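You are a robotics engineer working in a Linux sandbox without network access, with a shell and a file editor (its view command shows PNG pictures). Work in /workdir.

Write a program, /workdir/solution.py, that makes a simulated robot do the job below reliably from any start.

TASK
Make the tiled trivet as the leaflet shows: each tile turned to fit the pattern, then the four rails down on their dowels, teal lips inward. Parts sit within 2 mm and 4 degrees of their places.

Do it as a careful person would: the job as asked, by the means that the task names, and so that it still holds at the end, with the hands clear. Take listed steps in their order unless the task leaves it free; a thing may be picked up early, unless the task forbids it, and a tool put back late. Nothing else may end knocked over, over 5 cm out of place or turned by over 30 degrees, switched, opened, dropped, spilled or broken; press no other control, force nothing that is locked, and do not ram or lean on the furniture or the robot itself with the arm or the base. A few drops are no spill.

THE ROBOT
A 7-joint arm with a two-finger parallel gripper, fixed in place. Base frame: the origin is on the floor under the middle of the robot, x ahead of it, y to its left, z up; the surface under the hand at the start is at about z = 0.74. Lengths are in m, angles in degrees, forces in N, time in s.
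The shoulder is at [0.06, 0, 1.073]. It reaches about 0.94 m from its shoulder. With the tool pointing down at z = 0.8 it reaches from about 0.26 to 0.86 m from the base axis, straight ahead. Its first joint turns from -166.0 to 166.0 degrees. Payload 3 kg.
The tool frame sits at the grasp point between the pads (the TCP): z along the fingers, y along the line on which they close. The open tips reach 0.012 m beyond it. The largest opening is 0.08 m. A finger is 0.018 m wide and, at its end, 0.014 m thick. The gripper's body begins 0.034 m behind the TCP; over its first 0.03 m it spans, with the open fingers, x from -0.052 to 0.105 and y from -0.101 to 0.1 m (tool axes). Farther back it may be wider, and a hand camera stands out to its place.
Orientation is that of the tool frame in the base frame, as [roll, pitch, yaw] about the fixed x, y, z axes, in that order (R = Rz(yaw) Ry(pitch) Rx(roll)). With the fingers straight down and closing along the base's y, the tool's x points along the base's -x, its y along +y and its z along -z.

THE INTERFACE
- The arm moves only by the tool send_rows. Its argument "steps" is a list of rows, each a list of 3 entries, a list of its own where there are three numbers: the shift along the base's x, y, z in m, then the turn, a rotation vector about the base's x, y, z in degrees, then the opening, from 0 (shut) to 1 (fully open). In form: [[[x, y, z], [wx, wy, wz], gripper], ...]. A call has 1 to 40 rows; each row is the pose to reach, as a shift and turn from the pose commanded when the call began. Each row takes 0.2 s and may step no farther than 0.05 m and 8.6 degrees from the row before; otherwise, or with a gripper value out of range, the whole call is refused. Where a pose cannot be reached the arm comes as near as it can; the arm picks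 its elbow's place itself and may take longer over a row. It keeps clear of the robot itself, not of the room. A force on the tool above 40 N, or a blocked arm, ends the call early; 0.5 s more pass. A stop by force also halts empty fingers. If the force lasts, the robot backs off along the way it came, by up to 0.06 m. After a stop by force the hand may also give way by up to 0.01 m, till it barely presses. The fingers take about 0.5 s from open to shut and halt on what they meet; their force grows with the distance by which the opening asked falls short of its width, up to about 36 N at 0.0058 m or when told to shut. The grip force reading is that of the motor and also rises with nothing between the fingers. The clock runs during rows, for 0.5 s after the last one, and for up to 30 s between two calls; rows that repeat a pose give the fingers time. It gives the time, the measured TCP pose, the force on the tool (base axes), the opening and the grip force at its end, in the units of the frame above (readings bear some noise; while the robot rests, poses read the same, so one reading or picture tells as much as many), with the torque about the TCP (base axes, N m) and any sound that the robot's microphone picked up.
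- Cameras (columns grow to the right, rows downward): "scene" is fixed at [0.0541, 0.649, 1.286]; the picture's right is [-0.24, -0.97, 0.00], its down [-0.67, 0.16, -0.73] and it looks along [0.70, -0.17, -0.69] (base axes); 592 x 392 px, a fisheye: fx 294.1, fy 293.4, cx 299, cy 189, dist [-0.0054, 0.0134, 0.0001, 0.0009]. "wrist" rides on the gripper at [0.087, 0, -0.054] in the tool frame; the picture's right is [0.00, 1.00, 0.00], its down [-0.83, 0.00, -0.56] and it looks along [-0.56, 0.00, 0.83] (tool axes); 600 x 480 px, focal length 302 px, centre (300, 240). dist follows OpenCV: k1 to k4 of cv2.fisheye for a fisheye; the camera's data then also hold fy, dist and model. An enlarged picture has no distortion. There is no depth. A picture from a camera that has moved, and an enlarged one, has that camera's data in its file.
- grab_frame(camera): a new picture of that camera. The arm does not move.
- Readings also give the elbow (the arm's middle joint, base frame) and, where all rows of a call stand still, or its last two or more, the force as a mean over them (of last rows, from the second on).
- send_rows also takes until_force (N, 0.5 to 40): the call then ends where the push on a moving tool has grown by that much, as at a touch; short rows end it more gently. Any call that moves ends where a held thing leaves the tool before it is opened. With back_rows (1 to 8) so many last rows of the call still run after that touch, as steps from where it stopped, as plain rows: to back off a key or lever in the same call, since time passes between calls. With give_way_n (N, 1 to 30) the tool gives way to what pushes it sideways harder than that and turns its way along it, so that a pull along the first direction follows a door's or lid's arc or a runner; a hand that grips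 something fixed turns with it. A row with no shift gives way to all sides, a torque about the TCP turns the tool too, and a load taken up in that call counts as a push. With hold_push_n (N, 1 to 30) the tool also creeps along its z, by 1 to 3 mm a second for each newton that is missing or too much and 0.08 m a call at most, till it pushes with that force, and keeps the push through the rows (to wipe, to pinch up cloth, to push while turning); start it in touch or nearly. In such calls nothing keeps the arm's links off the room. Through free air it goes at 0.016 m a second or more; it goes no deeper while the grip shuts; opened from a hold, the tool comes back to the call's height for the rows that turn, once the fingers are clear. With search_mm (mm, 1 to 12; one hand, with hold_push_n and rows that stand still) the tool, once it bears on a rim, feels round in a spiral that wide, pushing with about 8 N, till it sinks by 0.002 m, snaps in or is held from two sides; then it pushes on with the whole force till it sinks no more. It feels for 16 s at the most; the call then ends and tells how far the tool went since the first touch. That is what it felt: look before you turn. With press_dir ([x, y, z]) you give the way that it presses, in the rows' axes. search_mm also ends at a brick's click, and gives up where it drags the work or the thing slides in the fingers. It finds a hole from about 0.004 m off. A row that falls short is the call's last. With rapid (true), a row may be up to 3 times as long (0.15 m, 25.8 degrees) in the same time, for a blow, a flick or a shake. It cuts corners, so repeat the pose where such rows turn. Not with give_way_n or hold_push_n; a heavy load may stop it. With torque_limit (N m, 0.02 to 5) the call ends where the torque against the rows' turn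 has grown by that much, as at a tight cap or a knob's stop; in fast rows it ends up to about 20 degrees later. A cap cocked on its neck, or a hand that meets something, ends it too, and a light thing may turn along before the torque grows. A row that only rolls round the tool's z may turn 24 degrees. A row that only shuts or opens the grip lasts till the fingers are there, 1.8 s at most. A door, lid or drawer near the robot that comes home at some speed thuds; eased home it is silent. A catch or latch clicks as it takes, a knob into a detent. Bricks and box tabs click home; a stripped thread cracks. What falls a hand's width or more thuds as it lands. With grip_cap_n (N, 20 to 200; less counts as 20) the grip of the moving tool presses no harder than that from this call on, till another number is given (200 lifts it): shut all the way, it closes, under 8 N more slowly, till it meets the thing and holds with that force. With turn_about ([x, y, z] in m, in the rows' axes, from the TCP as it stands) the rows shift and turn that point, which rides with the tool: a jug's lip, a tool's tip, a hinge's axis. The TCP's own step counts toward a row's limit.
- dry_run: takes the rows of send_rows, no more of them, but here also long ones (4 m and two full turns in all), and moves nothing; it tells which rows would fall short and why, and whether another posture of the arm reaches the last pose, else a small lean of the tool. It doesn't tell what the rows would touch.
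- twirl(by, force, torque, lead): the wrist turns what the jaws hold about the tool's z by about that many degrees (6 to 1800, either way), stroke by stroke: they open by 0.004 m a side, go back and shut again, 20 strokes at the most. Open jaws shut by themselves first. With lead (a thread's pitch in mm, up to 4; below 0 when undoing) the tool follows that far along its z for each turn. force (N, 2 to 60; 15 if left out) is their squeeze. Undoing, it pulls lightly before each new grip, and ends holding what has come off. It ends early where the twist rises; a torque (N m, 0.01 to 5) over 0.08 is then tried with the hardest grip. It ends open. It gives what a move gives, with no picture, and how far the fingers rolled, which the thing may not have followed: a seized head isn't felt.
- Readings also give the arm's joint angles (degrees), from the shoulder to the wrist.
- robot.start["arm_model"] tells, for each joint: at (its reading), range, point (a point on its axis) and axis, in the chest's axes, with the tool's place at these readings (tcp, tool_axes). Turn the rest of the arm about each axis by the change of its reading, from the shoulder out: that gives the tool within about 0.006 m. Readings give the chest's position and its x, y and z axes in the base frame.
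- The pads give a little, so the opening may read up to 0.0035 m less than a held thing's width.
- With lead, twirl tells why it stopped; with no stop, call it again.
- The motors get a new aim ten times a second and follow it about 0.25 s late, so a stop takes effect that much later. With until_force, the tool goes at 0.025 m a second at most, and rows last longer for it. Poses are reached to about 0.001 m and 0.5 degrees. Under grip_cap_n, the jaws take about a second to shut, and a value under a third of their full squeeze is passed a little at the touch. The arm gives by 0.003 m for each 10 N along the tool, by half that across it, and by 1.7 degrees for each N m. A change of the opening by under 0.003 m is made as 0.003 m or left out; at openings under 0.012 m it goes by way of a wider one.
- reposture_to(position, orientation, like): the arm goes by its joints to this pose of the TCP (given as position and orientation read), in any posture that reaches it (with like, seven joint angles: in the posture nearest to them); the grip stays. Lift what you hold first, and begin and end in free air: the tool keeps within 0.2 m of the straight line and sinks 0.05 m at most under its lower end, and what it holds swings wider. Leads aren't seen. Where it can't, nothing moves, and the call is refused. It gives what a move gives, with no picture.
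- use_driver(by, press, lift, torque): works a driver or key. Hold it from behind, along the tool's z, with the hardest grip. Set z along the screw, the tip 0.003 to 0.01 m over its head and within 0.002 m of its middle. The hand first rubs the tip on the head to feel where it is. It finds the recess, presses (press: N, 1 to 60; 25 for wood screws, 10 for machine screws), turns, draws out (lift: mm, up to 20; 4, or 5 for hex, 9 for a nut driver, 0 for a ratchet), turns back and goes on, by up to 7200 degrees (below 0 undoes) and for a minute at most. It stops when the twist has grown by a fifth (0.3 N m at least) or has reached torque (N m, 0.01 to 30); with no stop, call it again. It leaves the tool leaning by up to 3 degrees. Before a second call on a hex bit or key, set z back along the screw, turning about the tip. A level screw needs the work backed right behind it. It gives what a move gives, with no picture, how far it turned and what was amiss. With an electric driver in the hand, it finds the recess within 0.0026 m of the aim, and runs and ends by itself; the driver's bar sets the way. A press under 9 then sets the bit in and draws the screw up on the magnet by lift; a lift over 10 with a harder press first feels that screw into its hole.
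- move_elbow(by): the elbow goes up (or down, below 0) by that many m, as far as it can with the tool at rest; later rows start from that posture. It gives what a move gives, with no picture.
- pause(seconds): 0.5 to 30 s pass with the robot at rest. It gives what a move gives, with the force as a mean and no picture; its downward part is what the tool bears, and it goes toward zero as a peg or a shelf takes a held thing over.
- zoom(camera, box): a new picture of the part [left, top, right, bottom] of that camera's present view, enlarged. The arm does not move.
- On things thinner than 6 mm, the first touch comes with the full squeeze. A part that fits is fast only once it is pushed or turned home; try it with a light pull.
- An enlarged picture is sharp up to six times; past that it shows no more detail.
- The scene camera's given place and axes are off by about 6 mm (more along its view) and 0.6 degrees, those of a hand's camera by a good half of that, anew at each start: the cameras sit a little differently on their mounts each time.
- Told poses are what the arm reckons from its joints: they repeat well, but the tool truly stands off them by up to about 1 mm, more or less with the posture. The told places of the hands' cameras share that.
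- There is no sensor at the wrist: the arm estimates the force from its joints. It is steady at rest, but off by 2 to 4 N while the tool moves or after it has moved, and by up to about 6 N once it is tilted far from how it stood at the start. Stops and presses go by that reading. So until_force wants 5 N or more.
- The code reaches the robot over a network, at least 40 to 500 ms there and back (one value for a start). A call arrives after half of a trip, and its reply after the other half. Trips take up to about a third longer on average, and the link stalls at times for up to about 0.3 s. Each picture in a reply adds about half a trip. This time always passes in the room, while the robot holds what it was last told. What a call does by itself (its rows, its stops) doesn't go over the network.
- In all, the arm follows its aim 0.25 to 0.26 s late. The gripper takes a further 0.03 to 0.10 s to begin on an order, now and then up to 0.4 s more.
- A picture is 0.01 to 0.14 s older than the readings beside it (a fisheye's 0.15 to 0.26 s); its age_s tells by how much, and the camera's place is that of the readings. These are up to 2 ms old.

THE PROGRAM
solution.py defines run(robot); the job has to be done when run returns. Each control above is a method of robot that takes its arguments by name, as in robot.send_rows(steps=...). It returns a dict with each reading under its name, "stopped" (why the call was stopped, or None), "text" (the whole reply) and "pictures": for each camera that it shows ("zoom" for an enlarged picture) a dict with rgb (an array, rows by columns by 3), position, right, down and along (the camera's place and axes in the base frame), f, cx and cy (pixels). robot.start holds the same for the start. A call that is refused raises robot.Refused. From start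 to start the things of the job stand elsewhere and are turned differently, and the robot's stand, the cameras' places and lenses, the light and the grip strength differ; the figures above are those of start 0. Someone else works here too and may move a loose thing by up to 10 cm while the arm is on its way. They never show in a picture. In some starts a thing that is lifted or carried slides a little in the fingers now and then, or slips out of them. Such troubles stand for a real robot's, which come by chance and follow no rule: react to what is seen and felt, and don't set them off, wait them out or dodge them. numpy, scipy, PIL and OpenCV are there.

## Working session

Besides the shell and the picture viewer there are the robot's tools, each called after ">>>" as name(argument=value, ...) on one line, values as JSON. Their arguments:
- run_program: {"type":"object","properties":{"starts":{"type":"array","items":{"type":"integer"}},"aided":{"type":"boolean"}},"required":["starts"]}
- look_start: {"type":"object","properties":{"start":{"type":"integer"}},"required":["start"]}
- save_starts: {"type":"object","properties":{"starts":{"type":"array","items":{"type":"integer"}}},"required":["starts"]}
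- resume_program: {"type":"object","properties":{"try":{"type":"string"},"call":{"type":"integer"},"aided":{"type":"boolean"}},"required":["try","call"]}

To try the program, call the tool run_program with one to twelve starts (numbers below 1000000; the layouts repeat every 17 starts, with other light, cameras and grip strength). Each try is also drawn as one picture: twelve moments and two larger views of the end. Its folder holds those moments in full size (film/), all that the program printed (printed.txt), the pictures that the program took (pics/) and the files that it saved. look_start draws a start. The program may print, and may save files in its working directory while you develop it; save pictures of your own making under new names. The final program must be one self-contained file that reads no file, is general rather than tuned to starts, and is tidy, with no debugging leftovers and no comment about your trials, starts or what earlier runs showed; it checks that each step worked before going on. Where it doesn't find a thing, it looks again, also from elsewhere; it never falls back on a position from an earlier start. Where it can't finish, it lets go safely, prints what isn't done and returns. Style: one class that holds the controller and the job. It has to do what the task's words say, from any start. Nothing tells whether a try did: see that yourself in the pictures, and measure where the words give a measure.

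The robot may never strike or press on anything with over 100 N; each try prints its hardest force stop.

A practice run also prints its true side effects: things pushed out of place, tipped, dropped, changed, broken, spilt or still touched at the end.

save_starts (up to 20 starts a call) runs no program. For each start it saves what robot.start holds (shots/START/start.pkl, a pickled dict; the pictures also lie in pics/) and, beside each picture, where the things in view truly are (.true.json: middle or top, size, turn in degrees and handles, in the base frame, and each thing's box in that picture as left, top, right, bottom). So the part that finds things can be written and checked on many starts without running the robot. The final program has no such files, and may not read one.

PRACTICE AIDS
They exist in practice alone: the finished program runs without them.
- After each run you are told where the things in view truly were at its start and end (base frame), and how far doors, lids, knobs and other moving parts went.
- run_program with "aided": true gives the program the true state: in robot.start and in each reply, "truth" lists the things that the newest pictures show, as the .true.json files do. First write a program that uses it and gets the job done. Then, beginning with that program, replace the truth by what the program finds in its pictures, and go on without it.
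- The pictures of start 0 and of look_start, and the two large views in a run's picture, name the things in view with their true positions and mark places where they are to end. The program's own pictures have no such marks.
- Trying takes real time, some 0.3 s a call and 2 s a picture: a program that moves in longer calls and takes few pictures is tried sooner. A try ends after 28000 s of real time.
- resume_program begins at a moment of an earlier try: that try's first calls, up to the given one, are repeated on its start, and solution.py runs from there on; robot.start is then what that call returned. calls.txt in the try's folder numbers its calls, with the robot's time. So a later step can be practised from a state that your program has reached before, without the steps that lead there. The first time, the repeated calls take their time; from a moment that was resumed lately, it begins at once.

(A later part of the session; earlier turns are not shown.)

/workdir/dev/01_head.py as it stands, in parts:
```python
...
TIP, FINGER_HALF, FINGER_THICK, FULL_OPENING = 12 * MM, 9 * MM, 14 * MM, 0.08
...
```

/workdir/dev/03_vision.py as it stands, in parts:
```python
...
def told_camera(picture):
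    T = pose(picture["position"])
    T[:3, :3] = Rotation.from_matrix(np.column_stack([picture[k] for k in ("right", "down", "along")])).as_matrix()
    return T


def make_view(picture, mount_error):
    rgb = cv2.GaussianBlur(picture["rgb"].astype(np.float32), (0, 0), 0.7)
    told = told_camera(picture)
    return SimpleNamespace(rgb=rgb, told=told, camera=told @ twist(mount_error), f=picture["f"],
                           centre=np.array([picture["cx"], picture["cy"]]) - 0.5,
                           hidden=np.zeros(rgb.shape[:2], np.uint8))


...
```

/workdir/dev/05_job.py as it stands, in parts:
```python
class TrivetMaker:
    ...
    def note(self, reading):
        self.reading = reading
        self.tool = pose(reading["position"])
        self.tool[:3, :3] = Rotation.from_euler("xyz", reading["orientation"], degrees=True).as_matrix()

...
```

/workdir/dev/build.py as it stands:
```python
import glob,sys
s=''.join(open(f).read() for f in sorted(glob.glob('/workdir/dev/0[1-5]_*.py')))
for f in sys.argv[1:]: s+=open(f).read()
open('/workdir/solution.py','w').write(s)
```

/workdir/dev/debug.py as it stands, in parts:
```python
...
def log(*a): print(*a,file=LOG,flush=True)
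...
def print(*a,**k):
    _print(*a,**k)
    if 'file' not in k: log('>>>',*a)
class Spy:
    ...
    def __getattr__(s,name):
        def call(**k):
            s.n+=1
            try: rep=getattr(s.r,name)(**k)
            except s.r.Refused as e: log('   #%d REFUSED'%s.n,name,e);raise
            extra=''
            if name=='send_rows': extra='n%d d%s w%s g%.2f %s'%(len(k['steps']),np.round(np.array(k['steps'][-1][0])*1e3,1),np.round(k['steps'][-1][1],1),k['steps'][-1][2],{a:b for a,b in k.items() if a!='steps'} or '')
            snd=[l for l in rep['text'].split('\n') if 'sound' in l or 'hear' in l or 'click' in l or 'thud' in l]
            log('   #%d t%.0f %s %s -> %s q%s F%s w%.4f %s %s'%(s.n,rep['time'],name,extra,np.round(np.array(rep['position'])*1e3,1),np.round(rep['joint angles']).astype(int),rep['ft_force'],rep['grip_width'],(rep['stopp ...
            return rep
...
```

```bash
cd /workdir && sed -n 1,400p dev/05_job.py
```

```text
class TrivetMaker:
    """Drives the robot through the job. A step that doesn't work raises RuntimeError and is planned afresh."""

    def __init__(self, robot):
        self.robot = robot
        self.arm = read_arm(robot.start)
        self.note(robot.start)
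        self.opening = FULL_OPENING
        self.mount = np.zeros(6)
        self.table = TABLE_HEIGHT
        self.board = None
        self.stand = None
        self.wide_views = []
        self.mats = []
        self.loose = []
        self.vacated = []
        self.failed_grasps = []
        self.held = None
        self.seats = [SimpleNamespace(kind=kind, place=place, taken=None) for kind, place in leaflet_steps()]

    # ------------------------------------------------------------ the job

    def make(self):
        try:
            self.survey()
            self.calibrate_camera()
            self.find_parts()
            for kinds in (TILES, RAILS):
                self.complete([seat for seat in self.seats if seat.kind in kinds])
            print("The trivet is made.")
        except (RuntimeError, self.robot.Refused) as trouble:
            print(f"Stopped: {trouble}. Not in place:",
                  ", ".join(seat.kind for seat in self.seats if seat.taken is None) or "nothing known")
        self.finish()

    def complete(self, seats):
        for _ in range(3):
            for seat in seats:
                self.fill(seat)
            if self.review():
                return
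        raise RuntimeError("parts keep leaving their places")

    def fill(self, seat):
        setbacks = 0
        for _ in range(20):
            if seat.taken is not None or setbacks >= 10:
                break
            try:
                self.work_on(seat)
            except (RuntimeError, self.robot.Refused) as trouble:
                print(f"{seat.kind}: {trouble}")
                setbacks += 1
                self.recover()
        if seat.taken is None:
            raise RuntimeError(f"a {seat.kind} could not be put in its place")

    def work_on(self, seat):
        """Takes the next step toward filling a seat."""
        if self.held is None:
            self.take(self.choose(seat), seat)
        if self.held.kind == seat.kind and not self.lying_in(seat) and self.plan_release(self.held.grip, seat):
            self.put(seat)
        else:
            self.set_aside()

    def recover(self):
        """Gets the hand free of the table and looks for whatever has gone astray."""
        try:
            if self.held is not None and not self.gripping():
                self.held = None
                self.set_fingers(FULL_OPENING)
            self.follow(glide(self.tool, self.lifted(self.tool)))
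            if self.held is None:
                self.search(self.tool[:3, 3])
        except (RuntimeError, self.robot.Refused) as trouble:
            print(f"While recovering: {trouble}")

    def finish(self):
        """Lets go of what is held and takes the hand away."""
        if self.held is not None and self.gripping():
            try:
                self.set_aside()
            except (RuntimeError, self.robot.Refused):
                self.feel_down(raised(self.tool, self.table - self.lowest(self.tool)))
                self.release()
        self.held = None
        self.follow(glide(self.tool, raised(self.tool, max(0.0, self.table + 0.16 - self.tool[2, 3]))))
        self.set_fingers(FULL_OPENING)

    # ------------------------------------------------------------ moving

    def note(self, reading):
        self.reading = reading
        self.tool = pose(reading["position"])
        self.tool[:3, :3] = Rotation.from_euler("xyz", reading["orientation"], degrees=True).as_matrix()

    def follow(self, poses, **options):
        """Sends the tool through the poses; False if it was stopped or fell short."""
        while poses:
            turns = np.array([turn_between(self.tool, T) for T in poses[:39]])
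            count = int(np.cumprod(np.linalg.norm(turns, axis=1) < 165).sum())
            rows = [[(T[:3, 3] - self.tool[:3, 3]).tolist(), turn.tolist(), self.opening / FULL_OPENING]
                    for T, turn in zip(poses[:count], turns)]
            self.note(self.robot.send_rows(steps=rows + rows[-1:], **options))
            if self.reading["stopped"] or not near(self.tool, poses[count - 1], 0.008, 1.0 + 2.0 * (count == len(poses))):
                return False
            poses = poses[count:]
        return True

    def require(self, arrived):
        if self.held is not None and not self.gripping():
            raise RuntimeError(f"the {self.held.kind} slipped out of the fingers")
        if not arrived:
            raise RuntimeError(f"the arm didn't get through ({self.reading['stopped'] or 'it fell short'})")

    def go(self, goal):
        self.require(self.follow(self.route(goal)))

    def settle(self, goal, within=0.3 * MM):
        """A short straight move, repeated until the arm reads the goal."""
        for _ in range(4):
            if near(self.tool, goal, within, 0.35):
                return
            self.require(self.follow(glide(self.tool, goal, 0.015)))

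    def feel_down(self, goal, force=TOUCH_FORCE):
        """Moves slowly toward the goal until the tool meets something; gives the way that was left."""
        self.follow(glide(self.tool, goal, 2 * MM), until_force=force)
        return self.tool[2, 3] - goal[2, 3]

    def set_fingers(self, opening):
        self.opening = min(opening, FULL_OPENING)
        self.note(self.robot.send_rows(steps=[[[0, 0, 0], [0, 0, 0], self.opening / FULL_OPENING]]))

    def gripping(self):
        return self.reading["grip_width"] > 6 * MM

    def release(self):
        self.set_fingers(self.reading["grip_width"] + 2 * FINGER_ROOM)
        self.held = None

    def reposture(self, swing=0.0):
        """Brings the elbow and wrist into a planned posture, with the tool where it is."""
        posture = posture_for(self.arm, self.tool, swing)
        if posture is None or posture.spare < 0:
            return
        self.note(self.robot.reposture_to(position=self.reading["position"], orientation=self.reading["orientation"],
                                          like=posture.joints.tolist()))

    def untwist(self):
        """Sets the elbow upright again where it has wandered to a side."""
        planned = posture_for(self.arm, self.tool)
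        joints = self.reading["joint angles"]
        if planned and (abs(joints[4]) > 60 or np.linalg.norm(planned.elbow - self.reading["elbow"]) > 0.09):
            self.require(self.follow(glide(self.tool, raised(self.tool, max(0.0, self.table + 0.16 - self.tool[2, 3])))))
            self.reposture()

    def azimuth(self, position):
        return bearing(position - self.arm.shoulder)

    def spin_to(self, goal):
        """The turn about the vertical that takes the tool to the goal within the range of the last joint."""
        middle = self.arm.limits[6].mean()
        last_joint = middle + wrap(self.azimuth(goal[:3, 3]) - yaw_of(goal) - middle)
        rough = self.azimuth(goal[:3, 3]) - self.azimuth(self.tool[:3, 3]) - last_joint + self.reading["joint angles"][6]
        return rough + wrap(yaw_of(goal) - yaw_of(self.tool) - rough)

    def hand_points(self):
        """The hand and what it holds, in the tool's frame."""
        points = [body_points(), *finger_points(round(self.reading["grip_width"], 3))]
        if self.held is not None:
            points.append(carry(np.linalg.inv(self.held.grip), part_points(self.held.kind)))
        return np.vstack(points)

    def lowest(self, T):
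        return carry(T, self.hand_points())[:, 2].min()

    def lifted(self, T, extra=0.0):
        """The pose raised, if need be, to where the hand and its load pass over everything on the table."""
        return raised(T, max(0.0, self.table + BOARD_THICK + CARRY_HEIGHT + extra - self.lowest(T)))

    def leeway(self, T):
        """How far the hand, its load and the arm keep from the leaflet; minus infinity out of reach."""
        posture = posture_for(self.arm, T)
        if posture is None or posture.joints[5] < self.arm.limits[5, 0] + 2:
            return -np.inf
        return min(clearance(carry(T, self.hand_points()), self.leaflet_blocks()), self.arm_room(posture))

    def arm_room(self, posture):
        return clearance(link_balls(self.arm, posture), self.leaflet_blocks()) - LINK_RADIUS

    def upright(self, T):
        """A pose near T with the fingers straight down, from which the hand can turn freely."""
        offset = (T[:3, 3] - self.arm.shoulder) * [1, 1, 0]
        return hand(T[:3, 3] - offset * max(0.0, 1 - 0.72 / np.linalg.norm(offset)) + 0.03 * UP, yaw_of(T))

    def ways_to(self, goal):
        """Ways to the goal, the plainest first: up, across with the turn made on the way or at one end, down."""
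        spin = self.spin_to(goal)
        hubs = [None] if self.board is None else [None, self.board[:3, 3]]
        for extra, hub, early in product((0.0, 0.05, 0.12, 0.3), hubs, (None, True, False)):
            start, end = self.lifted(self.tool, extra), self.lifted(goal, extra)
            first, last = (self.upright(T) if slope_of(T) > 15 and abs(spin) > 60 else T for T in (start, end))
            if hub is not None:
                position = np.array([hub[0], hub[1], max(first[2, 3], last[2, 3])])
            else:
                position = {None: (first + last)[:3, 3] / 2, True: first[:3, 3], False: last[:3, 3]}[early]
            if early is None:
                turning = glide(first, last, np.inf, spin)
                halfway = moved_to(turning[(len(turning) - 1) // 2], position)
                done = spin * ((len(turning) - 1) // 2 + 1) / len(turning)
            else:
                halfway, done = moved_to(last if early else first, position), spin * early
            across = (glide(start, first) + glide(first, halfway, spin=done) + glide(halfway, last, spin=spin - done)
                      + glide(last, end))
            way = glide(self.tool, start, 0.02) + [self.lifted(T) for T in across] + glide(end, goal, 0.02)
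            yield [T for before, T in zip([self.tool] + way, way) if not near(before, T, 0.05 * MM, 0.01)] or [goal]

    def route(self, goal):
        wanted = min(0.02, *(room - 2 * MM for room in map(self.leeway, (self.tool, goal)) if np.isfinite(room)), 0.02)
        best, widest = None, -np.inf
        for way in self.ways_to(goal):
            room = min([self.leeway(T) for T in way if not near(T, self.tool, 0.01, 3)], default=np.inf)
            if room >= wanted:
                return way
            if room > widest:
                best, widest = way, room
        if widest < min(wanted, 3 * MM):
            raise RuntimeError("there is no free way to go")
        return best

    # ------------------------------------------------------------ what stands where

    def leaflet_blocks(self):
        if self.stand is None:
            return []
        return [block(sheet_of(self.stand), (-0.05, -SHEET_WIDTH / 2, 0), (0, SHEET_WIDTH / 2, SHEET_LENGTH)),
                block(self.stand, (-STAND_DEPTH, -SHEET_WIDTH / 2, 0), (0, SHEET_WIDTH / 2, 0.008))]

    def seated(self):
        return [SimpleNamespace(kind=seat.kind, T=self.board @ seat.taken, doubt=0.0)
                for seat in self.seats if seat.taken is not None]

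    def blocks(self, around, without=None):
        """The solid things within a hand's span of a pose."""
        dowels = [seat.place @ pose((side * RAILS[seat.kind].hole, 0, -RAIL_THICK))
                  for seat in self.seats if seat.kind in RAILS for side in (-1, 1)]
        things = [block(self.board @ T, (-DOWEL_RADIUS, -DOWEL_RADIUS, 0), (DOWEL_RADIUS, DOWEL_RADIUS, DOWEL_HEIGHT))
                  for T in dowels]
        things += [block(part.T, *part_box(part.kind)) for part in self.loose + self.seated() if part is not without]
        things += [block(self.board, (*-BOARD_HALF, -BOARD_THICK), (*BOARD_HALF, 0)),
                   block(self.board, (-2 * PITCH, -1.5 * PITCH, 0), (2 * PITCH, 1.5 * PITCH, RIB_HEIGHT)),
                   block(pose(self.table * UP), (-2, -2, -1), (2, 2, 0))]
        return [body for body in things if clearance(around[None, :3, 3], [body]) < 0.16] + self.leaflet_blocks()

    def lying_in(self, seat):
        """The loose parts that are in the way of a seat."""
        low, high = part_box(seat.kind)
        shaft = [block(self.board @ seat.place, low + MM, high + [-MM, -MM, 0.05])]
        return [part for part in self.loose if clearance(carry(part.T, part_points(part.kind)), shaft) < 0]

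    def missing(self):
        """The kinds of which fewer lie about than are still needed."""
        have = [part.kind for part in self.loose + [self.held] if part is not None]
        need = [seat.kind for seat in self.seats if seat.taken is None]
        return {kind for kind in need if have.count(kind) < need.count(kind)}

    # ------------------------------------------------------------ looking

    def look(self):
        self.note(self.robot.grab_frame(camera="wrist"))
        view = make_view(self.reading["pictures"]["wrist"], self.mount)
        for points in [*finger_points(round(self.reading["grip_width"], 3)), palm_points()]:
            hide(view, carry(self.tool, points))
        return self.past_leaflet(view)

    def past_leaflet(self, view):
        return view if self.stand is None else behind(view, [carry(self.stand, face) for face in stand_faces()])

    def glances(self):
        """A view from where the hand is, then views with the hand turned, for glaze can mirror a lamp."""
        yield self.look()
        here = self.lifted(self.tool, 0.01)
        for yaw, tilt in ((35, 0), (-35, 0), (0, 20), (0, -15)):
            T = moved_to(pose(yaw=yaw) @ here @ turned((0, tilt, 0)), here[:3, 3])
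            if self.comfortable(T):
                self.go(self.lifted(T))
                yield self.look()

    def comfortable(self, T):
        posture = posture_for(self.arm, T)
        return posture is not None and posture.spare > 10 and posture.stretch < 0.708 and self.leeway(T) > 0.02

    def views_of(self, target, distance, count, tilts=(15, 0, 30, -15)):
        """Views of a point from up to so many sides."""
        options = [viewpoint(target, distance, self.azimuth(target) + yaw, tilt)
                   for yaw in range(-90, 181, 45) for tilt in tilts]
        options = [T for T in options if self.comfortable(T)
                   and clearance(np.linspace(target, carry(T, CAMERA_PLACE), 12)[2:], self.leaflet_blocks()) > 0]
        for _ in range(count):
            if not options:
                return
            T = min(options, key=lambda T: abs(self.spin_to(T)) + abs(slope_of(T) - tilts[0]))
            self.go(T)
            yield self.look()
            options = [other for other in options if abs(wrap(yaw_of(other) - yaw_of(T))) > 60]

    def wide_view(self, azimuth, radius=0.40):
        self.go(hand((*(self.arm.shoulder[:2] + polar(radius, azimuth)), self.table + 0.51), azimuth, 12))
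        return self.look()

    def survey(self):
        """Finds the board and the leaflet from high up."""
        self.require(self.follow(glide(self.tool, raised(self.tool, self.table + 0.51 - self.tool[2, 3]))))
        side = 1 if self.azimuth(self.tool[:3, 3]) > 0 else -1
        boards = []
        for azimuths, radius in (((45, 0, -45), 0.4), ((-90, -22, 22, 90), 0.5)):
            views = [self.wide_view(side * azimuth, radius) for azimuth in azimuths]
            self.wide_views += views
            boards += filter(None, (find_bare_board(view, self.table + BOARD_THICK) for view in views))
            stand = find_stand(self.wide_views, self.table)
            if boards and stand is not None:
                break
        if not boards:
            raise RuntimeError("the board is nowhere to be seen")
        self.board = max(boards, key=lambda seen: seen.support * seen.share).T
        self.stand = stand

    def calibrate_camera(self):
        """Learns how the camera sits from views of the board, and its height over the fingertips from a touch."""
        self.opening = 0.0
        for _ in range(3):
            if not self.find_board():
                continue
            views = [*self.views_of(self.board[:3, 3], 0.24, 4, (0,)), *self.views_of(self.board[:3, 3], 0.16, 2, (0,))]
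            mount, board, misfit = calibrate(views, self.board)
            if len(views) >= 4 and misfit < 0.8:
                break
        else:
            raise RuntimeError("the board could not be measured")
        self.mount, self.board = mount, board
        self.table = board[2, 3] - BOARD_THICK
        for x in (-0.5, 0.5, -1.5):
            touch = hand(carry(board, (x * PITCH, 0, TIP)), yaw_of(self.tool))
            self.go(raised(touch, 0.012))
            error = self.feel_down(raised(touch, -8 * MM)) - 8 * MM
            self.follow(glide(self.tool, raised(touch, 0.03)))
            if abs(error) < 6 * MM:
                self.mount[:3] += views[0].told[:3, :3].T @ UP * error
                self.board = raised(board, error)
                self.table += error
                return
        raise RuntimeError("the board is not where the camera shows it")

    def find_parts(self):
        for view in self.wide_views:
            view.camera = view.told @ twist(self.mount)
        if self.stand is not None:
            again = find_stand(self.wide_views, self.table)
            self.stand = self.stand if again is None else again
        for view in self.wide_views:
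            self.take_stock(self.past_leaflet(view), self.board[:3, 3], 0.7)
        for kinds in (RAILS, TILES):
            places = [part.T[:3, 3] for part in self.loose if part.kind in kinds]
            if places:
                middle = (np.min(places, axis=0) + np.max(places, axis=0)) / 2
                for view in self.views_of(middle, 0.3, 1):
                    self.take_stock(view, middle, 0.3)
        self.search(self.tool[:3, 3])
        self.outline_mats()

    def outline_mats(self):
        """The mats show too faintly to be fitted; they are taken to reach a little past the parts that lie on them."""
        for kinds in (TILES, RAILS):
            points = [carry(part.T, part_points(part.kind)) for part in self.loose if part.kind in kinds
                      and slope_of(part.T) == 0 and self.lies_high(part)]
            if points:
                middle, size, yaw = cv2.minAreaRect(np.vstack(points)[:, :2].astype(np.float32))
                half = np.array(size) / 2 + 0.012
                self.mats.append(block(pose((*middle, self.table), yaw), (*-half, 0), (*half, MAT_THICK)))

    def lies_high(self, part):
        return abs(part.T[2, 3] + part_box(part.kind)[0][2] - self.table - MAT_THICK) < 4 * MM

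    def search(self, around):
        """Looks for missing parts: near a place first, then all over the table."""
        if not self.missing():
            return
        self.opening = 0.0
        around = np.array([around[0], around[1], self.table + 0.02])
        wide = (self.wide_view(self.azimuth(self.board[:3, 3]) + turn, 0.5) for turn in (-40, 0, 40))
        for views, reach in ((self.views_of(around, 0.3, 2), 0.3), (self.views_of(self.board[:3, 3], 0.3, 2), 0.3),
                             (wide, 0.7)):
            for view in views:
                self.measure_board(view)
                self.take_stock(view, None, reach)
                if not self.missing():
                    return
```

```bash
cd /workdir && sed -n 401,780p dev/05_job.py; ls runs/010_start13 runs/010_start13/pics; cat runs/010_start13/printed.txt
```

```text
    def take_stock(self, view, around, reach, height=None):
        """Brings the list of loose parts up to date from a view."""
        height = self.table + 0.022 if height is None else height
        known = [part for part in self.loose if np.linalg.norm(part.T[:3, 3] - view.camera[:3, 3]) < 2.5 * reach
                 and in_sight(view, carry(part.T, part_points(part.kind))).mean() > 0.5]
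        sightings = [fit_part(view, part.kind, part.T) for part in known]
        sightings += find_tiles(view, height, around, reach) + find_rails(view, height, around, max(reach, 0.2))
        fresh = []
        for part in sorted(filter(None, sightings), key=lambda part: part.doubt / part.score ** 3):
            if not any(same_part(part, other) for other in fresh + self.seated()):
                if slope_of(part.T) < 2 + part.doubt / (0.15 * MM):
                    part.T = pose(part.T[:3, 3], yaw_of(part.T))
                fresh.append(part)
        for part in self.loose:
            twin = next((other for other in fresh if same_part(part, other)), None)
            if twin is None:
                part.missed += any(part is other for other in known)
            elif twin.doubt < 2 * part.doubt or twin.kind != part.kind or gap(twin.T, part.T) > 3 * MM + 4 * twin.doubt:
                vars(part).update(vars(twin))
            else:
                part.missed = 0
            fresh = [other for other in fresh if other is not twin]
        self.loose = [part for part in self.loose if part.missed < 3] + fresh

    def board_model(self, view, board):
        """The edges of the board that the seated parts leave in sight, and those of the seated parts."""
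        filled = [seat for seat in self.seats if seat.taken is not None]
        cover = behind(view, [carry(board @ seat.taken, part_points(seat.kind) * 1.03) for seat in filled])
        bare = edges("board")[in_sight(cover, carry(board, edges("board")[:, :3]))]
        return np.vstack([bare] + [moved_edges(edges(seat.kind)[::3], seat.taken) for seat in filled])

    def fit_board(self, view, start):
        """The board's pose if it lies about at start, else None."""
        model = self.board_model(view, start)
        for windows in ((2.5, 1.5, 1, 0.7), (8, 5, 3, 2, 1, 0.7)) if len(model) > 40 else ():
            seen = fit(view, model, start, (0.02, 0.02, MM), (0.01, 0.01, 5), windows)
            if seen.score > 0.65 and seen.support > 0.4 and seen.doubt < 0.6 * MM:
                return pose(seen.T[:3, 3], yaw_of(seen.T))
        return None

    def measure_board(self, view):
        board = self.fit_board(view, self.board)
        self.board = self.board if board is None else board
        return board is not None

    def find_board(self):
        """Looks for the board around its last place."""
        for distance in (0.28, 0.42):
            for view in self.views_of(self.board[:3, 3], distance, 2):
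                filled = [seat for seat in self.seats if seat.taken is not None]
                if filled:
                    tiles = find_tiles(view, self.board[2, 3] + TILE_THICK, self.board[:3, 3], 0.25)
                    guesses = [tile.T @ np.linalg.inv(seat.taken) for tile in tiles for seat in filled
                               if tile.kind == seat.kind and abs(tile.T[2, 3] - self.board[2, 3] - TILE_THICK) < 5 * MM]
                    guesses = [pose((*T[:2, 3], self.board[2, 3]), yaw_of(T)) for T in guesses]
                    guesses = sorted(guesses, key=lambda T: abs(wrap(yaw_of(T) - yaw_of(self.board))))
                    board = next((T for T in (self.fit_board(view, T) for T in guesses) if T is not None), None)
                else:
                    seen = find_bare_board(view, self.board[2, 3])
                    board = None if seen is None else seen.T
                if board is not None:
                    self.board = board
                    return True
        return False

    # ------------------------------------------------------------ planning

    def arm_cost(self, T):
        """How hard a pose is on the arm, and the swing of the wrist that suits it best."""
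        best = np.inf, 0.0
        for swing in sorted(range(-100, 101, 5), key=abs):
            posture = posture_for(self.arm, T, swing)
            if posture is None and swing == 0:
                break
            room = -np.inf if posture is None else self.arm_room(posture)
            if swing == 0 and room > 0.03:
                swing_needed = False
            elif swing == 0:
                swing_needed = True
            if room > 3 * MM and posture.spare > 8 and (swing == 0 or abs(posture.swivel) < 65):
                best = min(best, (8 * shortfall(room, 0.03) + 4 * shortfall(LONGEST_STRETCH - posture.stretch, 0.012)
                                  + 3 * shortfall(posture.spare, 25) + abs(swing) / 25, swing))
            if not swing_needed:
                break
        return best

    def plan_grasp(self, part, seat, limit=np.inf):
        """The best grasp of a part, for a seat if it can go there straight away; None if none costs under limit."""
        blocks, best = self.blocks(part.T, part), None
        opening = width_of(part.kind) + 2 * FINGER_ROOM
        fingers = np.vstack(finger_points(opening))
        for cost, grip in grips(part.kind):
            if cost >= limit:
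                break
            T = part.T @ grip
            cost += abs(self.spin_to(T)) / 200
            cost += sum(5 for other in self.failed_grasps if near(other, T, 0.012, 15) or near(other, T @ turned((0, 0, 180)), 0.012, 15))
            if cost >= limit or posture_for(self.arm, T) is None:
                continue
            finger_room, body_room = clearance(carry(T, fingers), blocks), clearance(carry(T, body_points()), blocks)
            if finger_room < 0.8 * MM or body_room < 3 * MM:
                continue
            cost += 3 * shortfall(finger_room, 2.5 * MM) + 3 * shortfall(body_room, 0.015)
            cost += 6 * (clearance(carry(T, fingers), self.mats) < 0.5 * MM)
            strain, swing = self.arm_cost(T) if cost < limit else (np.inf, 0.0)
            cost += strain
            if cost < limit and part.kind == seat.kind:
                release = self.plan_release(grip, seat, part)
                cost += release.cost if release else 10
            if cost < limit:
                limit, best = cost, SimpleNamespace(cost=cost, part=part, grip=grip, T=T, opening=opening, swing=swing)
        return best

    def plan_release(self, grip, seat, part=None):
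        """Where to let go of a part over its seat, the hand leaning a little if the seat is far; None if nowhere."""
        target = self.board @ seat.place
        blocks, best = self.blocks(target, part), None
        fingers = np.vstack(finger_points(width_of(seat.kind) + 2 * FINGER_ROOM))
        foot = pose(part_box(seat.kind)[0][2] * UP, 90 * round(yaw_of(grip) / 90))
        for lean in (0, 2, -2, 4, -4, 6, -6):
            if best and best.cost <= abs(lean) / 2 + 1:
                break
            T = target @ foot @ turned((lean, 0, 0)) @ np.linalg.inv(foot) @ grip
            strain, swing = self.arm_cost(raised(T, LEAST_DROP))
            if swing or np.isinf(strain):
                continue
            close = [body for body in blocks if clearance(carry(T, fingers), [body]) < 2 * MM]
            drop = next((drop for drop in np.arange(LEAST_DROP, GREATEST_DROP + 0.1 * MM, 0.25 * MM)
                         if clearance(carry(raised(T, drop), fingers), close) > 0.7 * MM), None)
            if drop is None or clearance(carry(raised(T, drop), body_points()), blocks) < 4 * MM:
                continue
            cost = strain + abs(lean) / 2 + (drop / (4 * MM)) ** 2
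            if best is None or cost < best.cost:
                best = SimpleNamespace(cost=cost, T=raised(T, drop), drop=drop)
        return best

    def best_grasp(self, parts, seat):
        best = None
        for part in sorted(parts, key=lambda part: gap(part.T, self.board)):
            best = self.plan_grasp(part, seat, best.cost if best else np.inf) or best
        return best

    def choose(self, seat):
        """The grasp to make next: of what lies in the seat, of a part for it, or of what hems that part in."""
        def wanted():
            return self.lying_in(seat) or [part for part in self.loose if part.kind == seat.kind]

        if not wanted():
            raise RuntimeError("none is to be seen")
        plan = self.best_grasp(wanted(), seat)
        if plan is None:
            place = wanted()[0].T[:3, 3]
            for view in self.views_of(place, 0.2, 2):
                self.take_stock(view, place, 0.15)
            neighbours = [part for part in self.loose if any(0 < gap(part.T, other.T) < 0.1 for other in wanted())]
            plan = self.best_grasp(wanted(), seat) or self.best_grasp(neighbours, seat)
        if plan is None:
            raise RuntimeError("none can be gripped")
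        return plan

    # ------------------------------------------------------------ handling

    def take(self, plan, seat):
        """Looks at a part once more from just above it, and picks it up."""
        part = plan.part
        self.untwist()
        for _ in range(4):
            self.opening = plan.opening
            hover = raised(plan.T, HOVER)
            if plan.swing or self.leeway(plan.T) < 0.03:
                self.go(raised(hover, 0.08))
                self.reposture(plan.swing)
                self.require(self.follow(glide(self.tool, hover, 0.02)))
            else:
                self.go(hover)
            part.missed = 1
            for view in self.glances():
                self.take_stock(view, part.T[:3, 3], 0.1, part.T[2, 3])
                if part.missed != 2:
                    break
            if part.missed:
                self.loose = [other for other in self.loose if other is not part]
                raise RuntimeError(f"a {part.kind} is no longer where it was")
            plan = self.plan_grasp(part, seat)
            if plan is None:
                raise RuntimeError(f"a {part.kind} lies too awkwardly to be gripped")
            if near(self.tool, raised(plan.T, HOVER), 0.03, 12):
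                break
        else:
            raise RuntimeError(f"a {part.kind} doesn't lie still")
        above = pose(part.T[:3, 2] * 0.012) @ plan.T
        self.require(self.follow(glide(self.tool, raised(above, 0.008), 0.02) + [above]))
        self.settle(above, 1.2 * MM)
        self.failed_grasps.append(plan.T)
        if self.feel_down(plan.T) > 1.5 * MM:
            raise RuntimeError(f"a finger met something beside a {part.kind}")
        self.settle(plan.T, 0.8 * MM)
        self.set_fingers(0.0)
        if abs(self.reading["grip_width"] + MM - width_of(part.kind)) > 2.5 * MM:
            self.set_fingers(plan.opening + 2 * FINGER_ROOM)
            raise RuntimeError(f"the fingers didn't close squarely on a {part.kind}")
        self.failed_grasps.pop()
        self.held = SimpleNamespace(kind=part.kind, grip=np.linalg.inv(part.T) @ self.tool)
        self.loose = [other for other in self.loose if other is not part]
        if part.kind in TILES and slope_of(part.T) == 0 and self.lies_high(part):
            self.vacated.append(np.append(part.T[:2, 3], self.table + MAT_THICK))

    def measure_grip(self, view):
        """Finds how the held part sits in the fingers; False if the view doesn't show it."""
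        part = fit_part(view, self.held.kind, self.tool @ np.linalg.inv(self.held.grip))
        if part is not None:
            self.held.grip = np.linalg.inv(part.T) @ self.tool
        return part is not None

    def past_load(self, view):
        return behind(view, [carry(self.tool @ np.linalg.inv(self.held.grip), part_points(self.held.kind) * 1.04)])

    def put(self, seat):
        """Lines the held part up over its seat by sight, lowers it and lets go."""
        lip = self.board[:3, :3] @ seat.place[:3, 1]
        clear = RAIL_THICK + 2 * MM if seat.kind in RAILS else DOWEL_HEIGHT + MM
        plan = self.plan_release(self.held.grip, seat)
        self.go(self.lifted(plan.T))
        for attempt in range(5):
            gripped = placed = False
            for view in self.glances():
                gripped = self.measure_grip(view) or gripped
                view = self.past_load(view)
                placed = self.measure_board(view) or placed
                if gripped and placed:
                    break
            if not gripped or not (placed or self.find_board()):
                raise RuntimeError("the part in the fingers or the board can't be made out")
            if attempt == 0:
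                self.take_stock(view, carry(self.board, seat.place[:3, 3]), 0.1, self.board[2, 3] + TILE_THICK)
            plan = self.plan_release(self.held.grip, seat)
            if plan is None or self.lying_in(seat):
                return
            over = raised(plan.T, clear - plan.drop)
            if near(self.tool, over, 1.5 * MM, 1.0):
                break
            if not near(self.tool, over, 0.02, 5):
                self.go(self.lifted(over))
            self.settle(over, 0.6 * MM)
        else:
            raise RuntimeError("the part doesn't come into line")
        if seat.kind in RAILS:
            aside = pose(-0.6 * MM * lip)  # past the ends of the other rails, until the dowels guide it
            self.settle(aside @ over)
            self.feel_down(aside @ raised(plan.T, max(DOWEL_HEIGHT - 2 * MM - plan.drop, 0)))
        else:
            self.settle(raised(plan.T, max(RIB_HEIGHT + 2 * MM - plan.drop, 0)))
        left = self.feel_down(plan.T) if self.tool[2, 3] > plan.T[2, 3] + 0.5 * MM else 0.0
        self.require(True)
        if left + plan.drop > (DOWEL_HEIGHT - 4 * MM if seat.kind in RAILS else GREATEST_DROP + MM):
            raise RuntimeError("the part met something on the way down")
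        self.release()
        self.require(self.follow(glide(self.tool, raised(plan.T, HOVER), 0.02)))
        if seat.kind in RAILS:
            self.press(seat)
        self.check_seat(seat)

    def fingertip_pose(self, point):
        """The handiest pose in which the shut fingers touch a point from above."""
        options = []
        for yaw, tilt in product((yaw_of(self.tool), self.azimuth(point), self.azimuth(point) + 180), (0, 10, -10, 20)):
            T = hand(np.zeros(3), yaw, tilt)
            T = moved_to(T, point - carry(T, (-np.sign(tilt) * FINGER_HALF, 0, TIP)))
            options.append((self.arm_cost(T)[0] + abs(tilt) / 10 + abs(self.spin_to(T)) / 90, T))
        cost, T = min(options, key=lambda option: option[0])
        if np.isinf(cost):
            raise RuntimeError("a part is out of the fingertips' reach")
        return T

    def press(self, seat):
        """Pushes a rail home."""
        self.opening = 0.0
        T = self.fingertip_pose(carry(self.board, seat.place[:3, 3]))
        self.go(raised(T, 0.012))
        left = self.feel_down(raised(T, -7 * MM), PRESS_FORCE) - 7 * MM
        self.follow(glide(self.tool, raised(T, HOVER), 0.02))
        return left

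    def sits_well(self, seat, T):
        """Whether a part at T lies in a seat; if so, the seat counts as taken."""
        local = np.linalg.inv(self.board) @ T
        if gap(local, seat.place) < 1.5 * MM and near(local, seat.place, 2 * MM, 2.5):
            seat.taken = pose((*local[:2, 3], seat.place[2, 3]), yaw_of(local))
        return seat.taken is not None

    def check_seat(self, seat):
        for view in self.glances():
            expected = self.board @ seat.place
            if self.measure_board(behind(view, [carry(expected, part_points(seat.kind) * 1.1)])):
                part = fit_part(view, seat.kind, expected)
                if part is not None:
                    if not self.sits_well(seat, part.T):
                        self.loose.append(part)
                        raise RuntimeError("it didn't settle into its place")
                    print(f"{seat.kind}: in place")
                    return
        raise RuntimeError("it is not to be seen in its place")

    def review(self):
        """Looks over the seated parts once more; False if any has left its seat."""
        doubtful = [seat for seat in self.seats if seat.taken is not None]
        self.opening = 0.0
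        for view in self.views_of(self.board[:3, 3], 0.24, 4, (30, 15)):
            if self.measure_board(view) or self.find_board():
                parts = [fit_part(view, seat.kind, self.board @ seat.taken) for seat in doubtful]
                doubtful = [seat for seat, part in zip(doubtful, parts)
                            if part is None or not near(part.T, self.board @ seat.place, 4 * MM, 5)]
            if not doubtful:
                return True
        for seat in doubtful:
            seat.taken = None
        self.search(self.board[:3, 3])
        return False

    def is_bare_table(self, points):
        """Whether the wide views show nothing but the table's wood at these points."""
        def tints(view, places):
            columns, rows = project(view, places[in_sight(view, places)]).astype(int).T
            return view.rgb[rows, columns] / (view.rgb[rows, columns].sum(1, keepdims=True) + 1)

        ring = carry(self.board, [(*polar(0.19, angle), -BOARD_THICK) for angle in range(0, 360, 5)])
        wood = np.median(np.vstack([tints(view, ring) for view in self.wide_views]), axis=0)
        seen = [tints(view, points) for view in self.wide_views]
        return any(len(found) == len(points) and np.abs(found - wood).max() < 0.04 for found in seen)

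    def free_spot(self):
        """The tool pose that lays the held part flat where it is easy to grip."""
        kind, grip = self.held.kind, self.held.grip
        yaw = yaw_of(self.tool @ np.linalg.inv(grip))
        spots = [np.array([*(self.arm.shoulder[:2] + polar(radius, azimuth)), self.table])
                 for radius in np.arange(0.4, 0.75, 0.035) for azimuth in range(-90, 120, 4)]
        options = []
        for spot, turn in product(spots + (self.vacated if kind in TILES else []), (0, 90, -90, 180)):
            T = pose(spot - part_box(kind)[0][2] * UP, yaw + turn)
            options.append((gap(T, self.tool) / 0.15 + abs(self.spin_to(T @ grip)) / 60, T, spot[2] > self.table + MM))
        low, high = part_box(kind)
        apron = lattice((*low[:2] - 0.025, low[2]), (*high[:2] + 0.025, low[2]), 0.02)
        for _, T, on_mat in sorted(options, key=lambda option: option[0]):
            if np.linalg.norm(T[:2, 3] - self.arm.shoulder[:2]) > 0.75 or not self.comfortable(T @ grip):
                continue
            blocks = self.blocks(T)
            if (clearance(carry(raised(T, 3 * MM), apron), blocks + ([] if on_mat else self.mats)) > MM
                    and clearance(carry(T, apron), self.leaflet_blocks()) > 0.05
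                    and clearance(carry(T @ grip, body_points()), blocks) > 4 * MM
                    and (on_mat or self.is_bare_table(carry(T, apron)))):
                return T @ grip
        raise RuntimeError(f"there is no room to lay a {kind} down")

    def set_aside(self):
        """Lays the held part down in the open, to be gripped anew."""
        for _ in range(3):
            T = self.free_spot()
            if near(self.tool, self.lifted(T), 0.01, 10):
                break
            self.go(self.lifted(T))
            view = self.look()
            self.measure_grip(view)
            self.take_stock(self.past_load(view), T[:3, 3], 0.1)
        self.require(self.follow(glide(self.tool, raised(T, 0.014), 0.02)))
        self.feel_down(raised(T, 0.5 * MM))
        self.require(True)
        part = SimpleNamespace(kind=self.held.kind, T=self.tool @ np.linalg.inv(self.held.grip), doubt=2 * MM, missed=0)
        self.release()
        self.loose.append(part)
        self.require(self.follow(glide(self.tool, raised(T, HOVER), 0.02)))


def run(robot):
    TrivetMaker(robot).make()
runs/010_start13:
calls.txt
film
film.png
log.txt
pics
printed.txt
solution.py
states.pkl

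runs/010_start13/pics:
000_scene.json
000_scene.png
000_wrist.json
000_wrist.png
003_wrist.json
003_wrist.png
Traceback (most recent call last):
  File "solution.py", line 1584, in run
    try: m.make()
         ~~~~~~^^
  File "solution.py", line 767, in make
    self.survey()
    ~~~~~~~~~~~^^
  File "solution.py", line 1548, in g
    t=time.process_time();r=f(self,*a,**k);log(name,after(self,r,*a,**k),'cpu %.1f'%(time.process_time()-t));return r
                            ~^^^^^^^^^^^^^
  File "solution.py", line 1061, in survey
    views = [self.wide_view(side * azimuth, radius) for azimuth in azimuths]
             ~~~~~~~~~~~~~~^^^^^^^^^^^^^^^^^^^^^^^^
  File "solution.py", line 1053, in wide_view
    return self.look()
           ~~~~~~~~~^^
  File "solution.py", line 1580, in look
    v=_look(s);STATES.append(dict(n=s.robot.n,state=pickle.dumps({k:x for k,x in vars(s).items() if k not in('robot','wide_views','reading')}),reading={k:x for k,x in s.reading.items() if k!='pictures'}));return v
  File "solution.py", line 1014, in look
    self.note(self.robot.grab_frame(camera="wrist"))
              ~~~~~~~~~~~~~~~~~~~~~^^^^^^^^^^^^^^^^
  File "solution.py", line 1542, in call
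    log('   #%d t%.0f %s %s -> %s q%s F%s w%.4f %s %s'%(s.n,rep['time'],name,extra,np.round(np.array(rep['position'])*1e3,1),np.round(rep['joint angles']).astype(int),rep['ft_force'],rep['grip_width'],(rep['stopped'] or '')[:110],snd or ''))
                                                            ~~~^^^^^^^^
KeyError: 'time'
```

```bash
cd /workdir && cat runs/010_start13/pics/003_wrist.json; echo; cat runs/010_start13/log.txt | head; cat runs/010_start13/calls.txt; python - <<'E'
import pickle
L=pickle.load(open('runs/009_start18/log.pkl','rb'))
print(type(L),len(L))
for e in L[:6]:
    print({k:(v if k not in('rgb','pictures') else '...') for k,v in e.items()} if isinstance(e,dict) else type(e))
E
```

```text
{"position": [0.2915, -0.2311, 1.321], "right": [0.7073, 0.7069, -0.0021], "down": [0.6556, -0.6548, 0.3762], "along": [0.2645, -0.2675, -0.9265], "f": 301.5, "cx": 300.0, "cy": 240.0, "age_s": 0.025}
   #1 t2 send_rows n8 d[  0.    0.  244.1] w[0. 0. 0.] g1.00  -> [ 413.9 -252.3 1250.1] q[ 11 -28 -35 115 -16  89 -21] F[1.3, 1.5, -2.2] w0.0801  
   #2 t5 send_rows n9 d[-71.2 -30.6  -0.1] w[  4.7  11.4 -44.8] g1.00  -> [ 343.3 -283.1 1250.2] q[ -2 -25 -34 111 -11 102  12] F[0.5, 2.3, -1.6] w0.0801  
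Traceback (most recent call last):
  File "solution.py", line 1584, in run
    try: m.make()
         ~~~~~~^^
  File "solution.py", line 767, in make
    self.survey()
    ~~~~~~~~~~~^^
  File "solution.py", line 1548, in g
1 2.2 s send_rows
2 4.6 s send_rows
3 4.7 s grab_frameTraceback (most recent call last):
  File "<stdin>", line 2, in <module>
FileNotFoundError: [Errno 2] No such file or directory: 'runs/009_start18/log.pkl'
```

```bash
cd /workdir && python - <<'E'
import re
p='dev/05_job.py';s=open(p).read()
s=s.replace('''        self.note(self.robot.grab_frame(camera="wrist"))
        view = make_view(self.reading["pictures"]["wrist"], self.mount)
''','''        view = make_view(self.robot.grab_frame(camera="wrist")["pictures"]["wrist"], self.mount)
        self.tool = view.told @ self.camera_to_tool
''')
s=s.replace('''        self.opening = FULL_OPENING
        self.mount''','''        self.camera_to_tool = np.linalg.inv(told_camera(robot.start["pictures"]["wrist"])) @ self.tool
        self.opening = FULL_OPENING
        self.mount''')
s=s.replace('''position=self.reading["position"], orientation=self.reading["orientation"],''','''position=self.reading["position"], orientation=self.reading["orientation"],''')
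open(p,'w').write(s)
p='dev/debug.py';s=open(p).read()
s=s.replace('''            extra=''
''','''            extra=''
            if 'time' not in rep: log('   #%d %s'%(s.n,name));return rep
''')
open(p,'w').write(s)
E
python dev/build.py dev/debug.py
```

```text
(no output)
```

>>> run_program(starts=[13])

```text
start 13: the program ran to its end; ended at 771 s after 211 calls; force stops 0; side effects: none; picture: runs/011_start13/film.png
truly, at the start (base frame, m): blue tile middle [0.493, -0.283, 0.754], turned 2.0 degrees; green tile middle [0.649, -0.205, 0.754], turned 0.0 degrees; green tile middle [0.649, -0.127, 0.754], turned 177.0 degrees; blue tile middle [0.57, -0.095, 0.754], turned -15.0 degrees; green tile middle [0.742, -0.318, 0.754], turned 93.0 degrees; yellow tile middle [0.571, -0.283, 0.754], turned -2.0 degrees; yellow tile middle [0.649, -0.283, 0.754], turned 88.0 degrees; green tile middle [0.727, -0.205, 0.754], turned -2.0 degrees; blue tile middle [0.567, -0.216, 0.754], turned 179.0 degrees; green tile middle [0.493, -0.127, 0.754], turned 88.0 degrees; green tile middle [0.745, -0.128, 0.754], turned -68.0 degrees; blue tile middle [0.493, -0.205, 0.754], turned -178.0 degrees; long rail middle [0.634, 0.307, 0.756], turned 175.0 degrees; long rail middle [0.645, 0.426, 0.756], turned 175.0 degrees; short rail middle [0.64, 0.366, 0.756], turned 175.0 degrees; short rail middle [0.65, 0.486, 0.756], turned 175.0 degrees
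truly, at the end (base frame, m): blue tile middle [0.493, -0.283, 0.754], turned 2.0 degrees; green tile middle [0.649, -0.205, 0.754], turned 0.0 degrees; green tile middle [0.649, -0.127, 0.754], turned 177.0 degrees; blue tile middle [0.57, -0.095, 0.754], turned -15.0 degrees; green tile middle [0.742, -0.318, 0.754], turned 93.0 degrees; yellow tile middle [0.7, 0.054, 0.765], turned 0.0 degrees; yellow tile middle [0.692, 0.048, 0.775], turned 168.0 degrees; green tile middle [0.727, -0.205, 0.754], turned -2.0 degrees; blue tile middle [0.567, -0.216, 0.754], turned 179.0 degrees; green tile middle [0.493, -0.127, 0.754], turned 88.0 degrees; green tile middle [0.745, -0.128, 0.754], turned -68.0 degrees; blue tile middle [0.493, -0.205, 0.754], turned -178.0 degrees; long rail middle [0.634, 0.307, 0.756], turned 175.0 degrees; long rail middle [0.645, 0.426, 0.756], turned 175.0 degrees; short rail middle [0.64, 0.366, 0.756], turned 175.0 degrees; short rail middle [0.65, 0.486, 0.756], turned 175.0 degrees
yellow tile: in place
yellow tile: the yellow tile slipped out of the fingers
yellow tile: none is to be seen
yellow tile: none is to be seen
yellow tile: none is to be seen
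yellow tile: none is to be seen
yellow tile: none is to be seen
yellow tile: none is to be seen
yellow tile: none is to be seen
yellow tile: none is to be seen
yellow tile: none is to be seen
Stopped: a yellow tile could not be put in its place. Not in place: yellow tile, green tile, green tile, green tile, green tile, green tile, green tile, blue tile, blue tile, blue tile, blue tile, short rail, short rail, long rail, long rail
```

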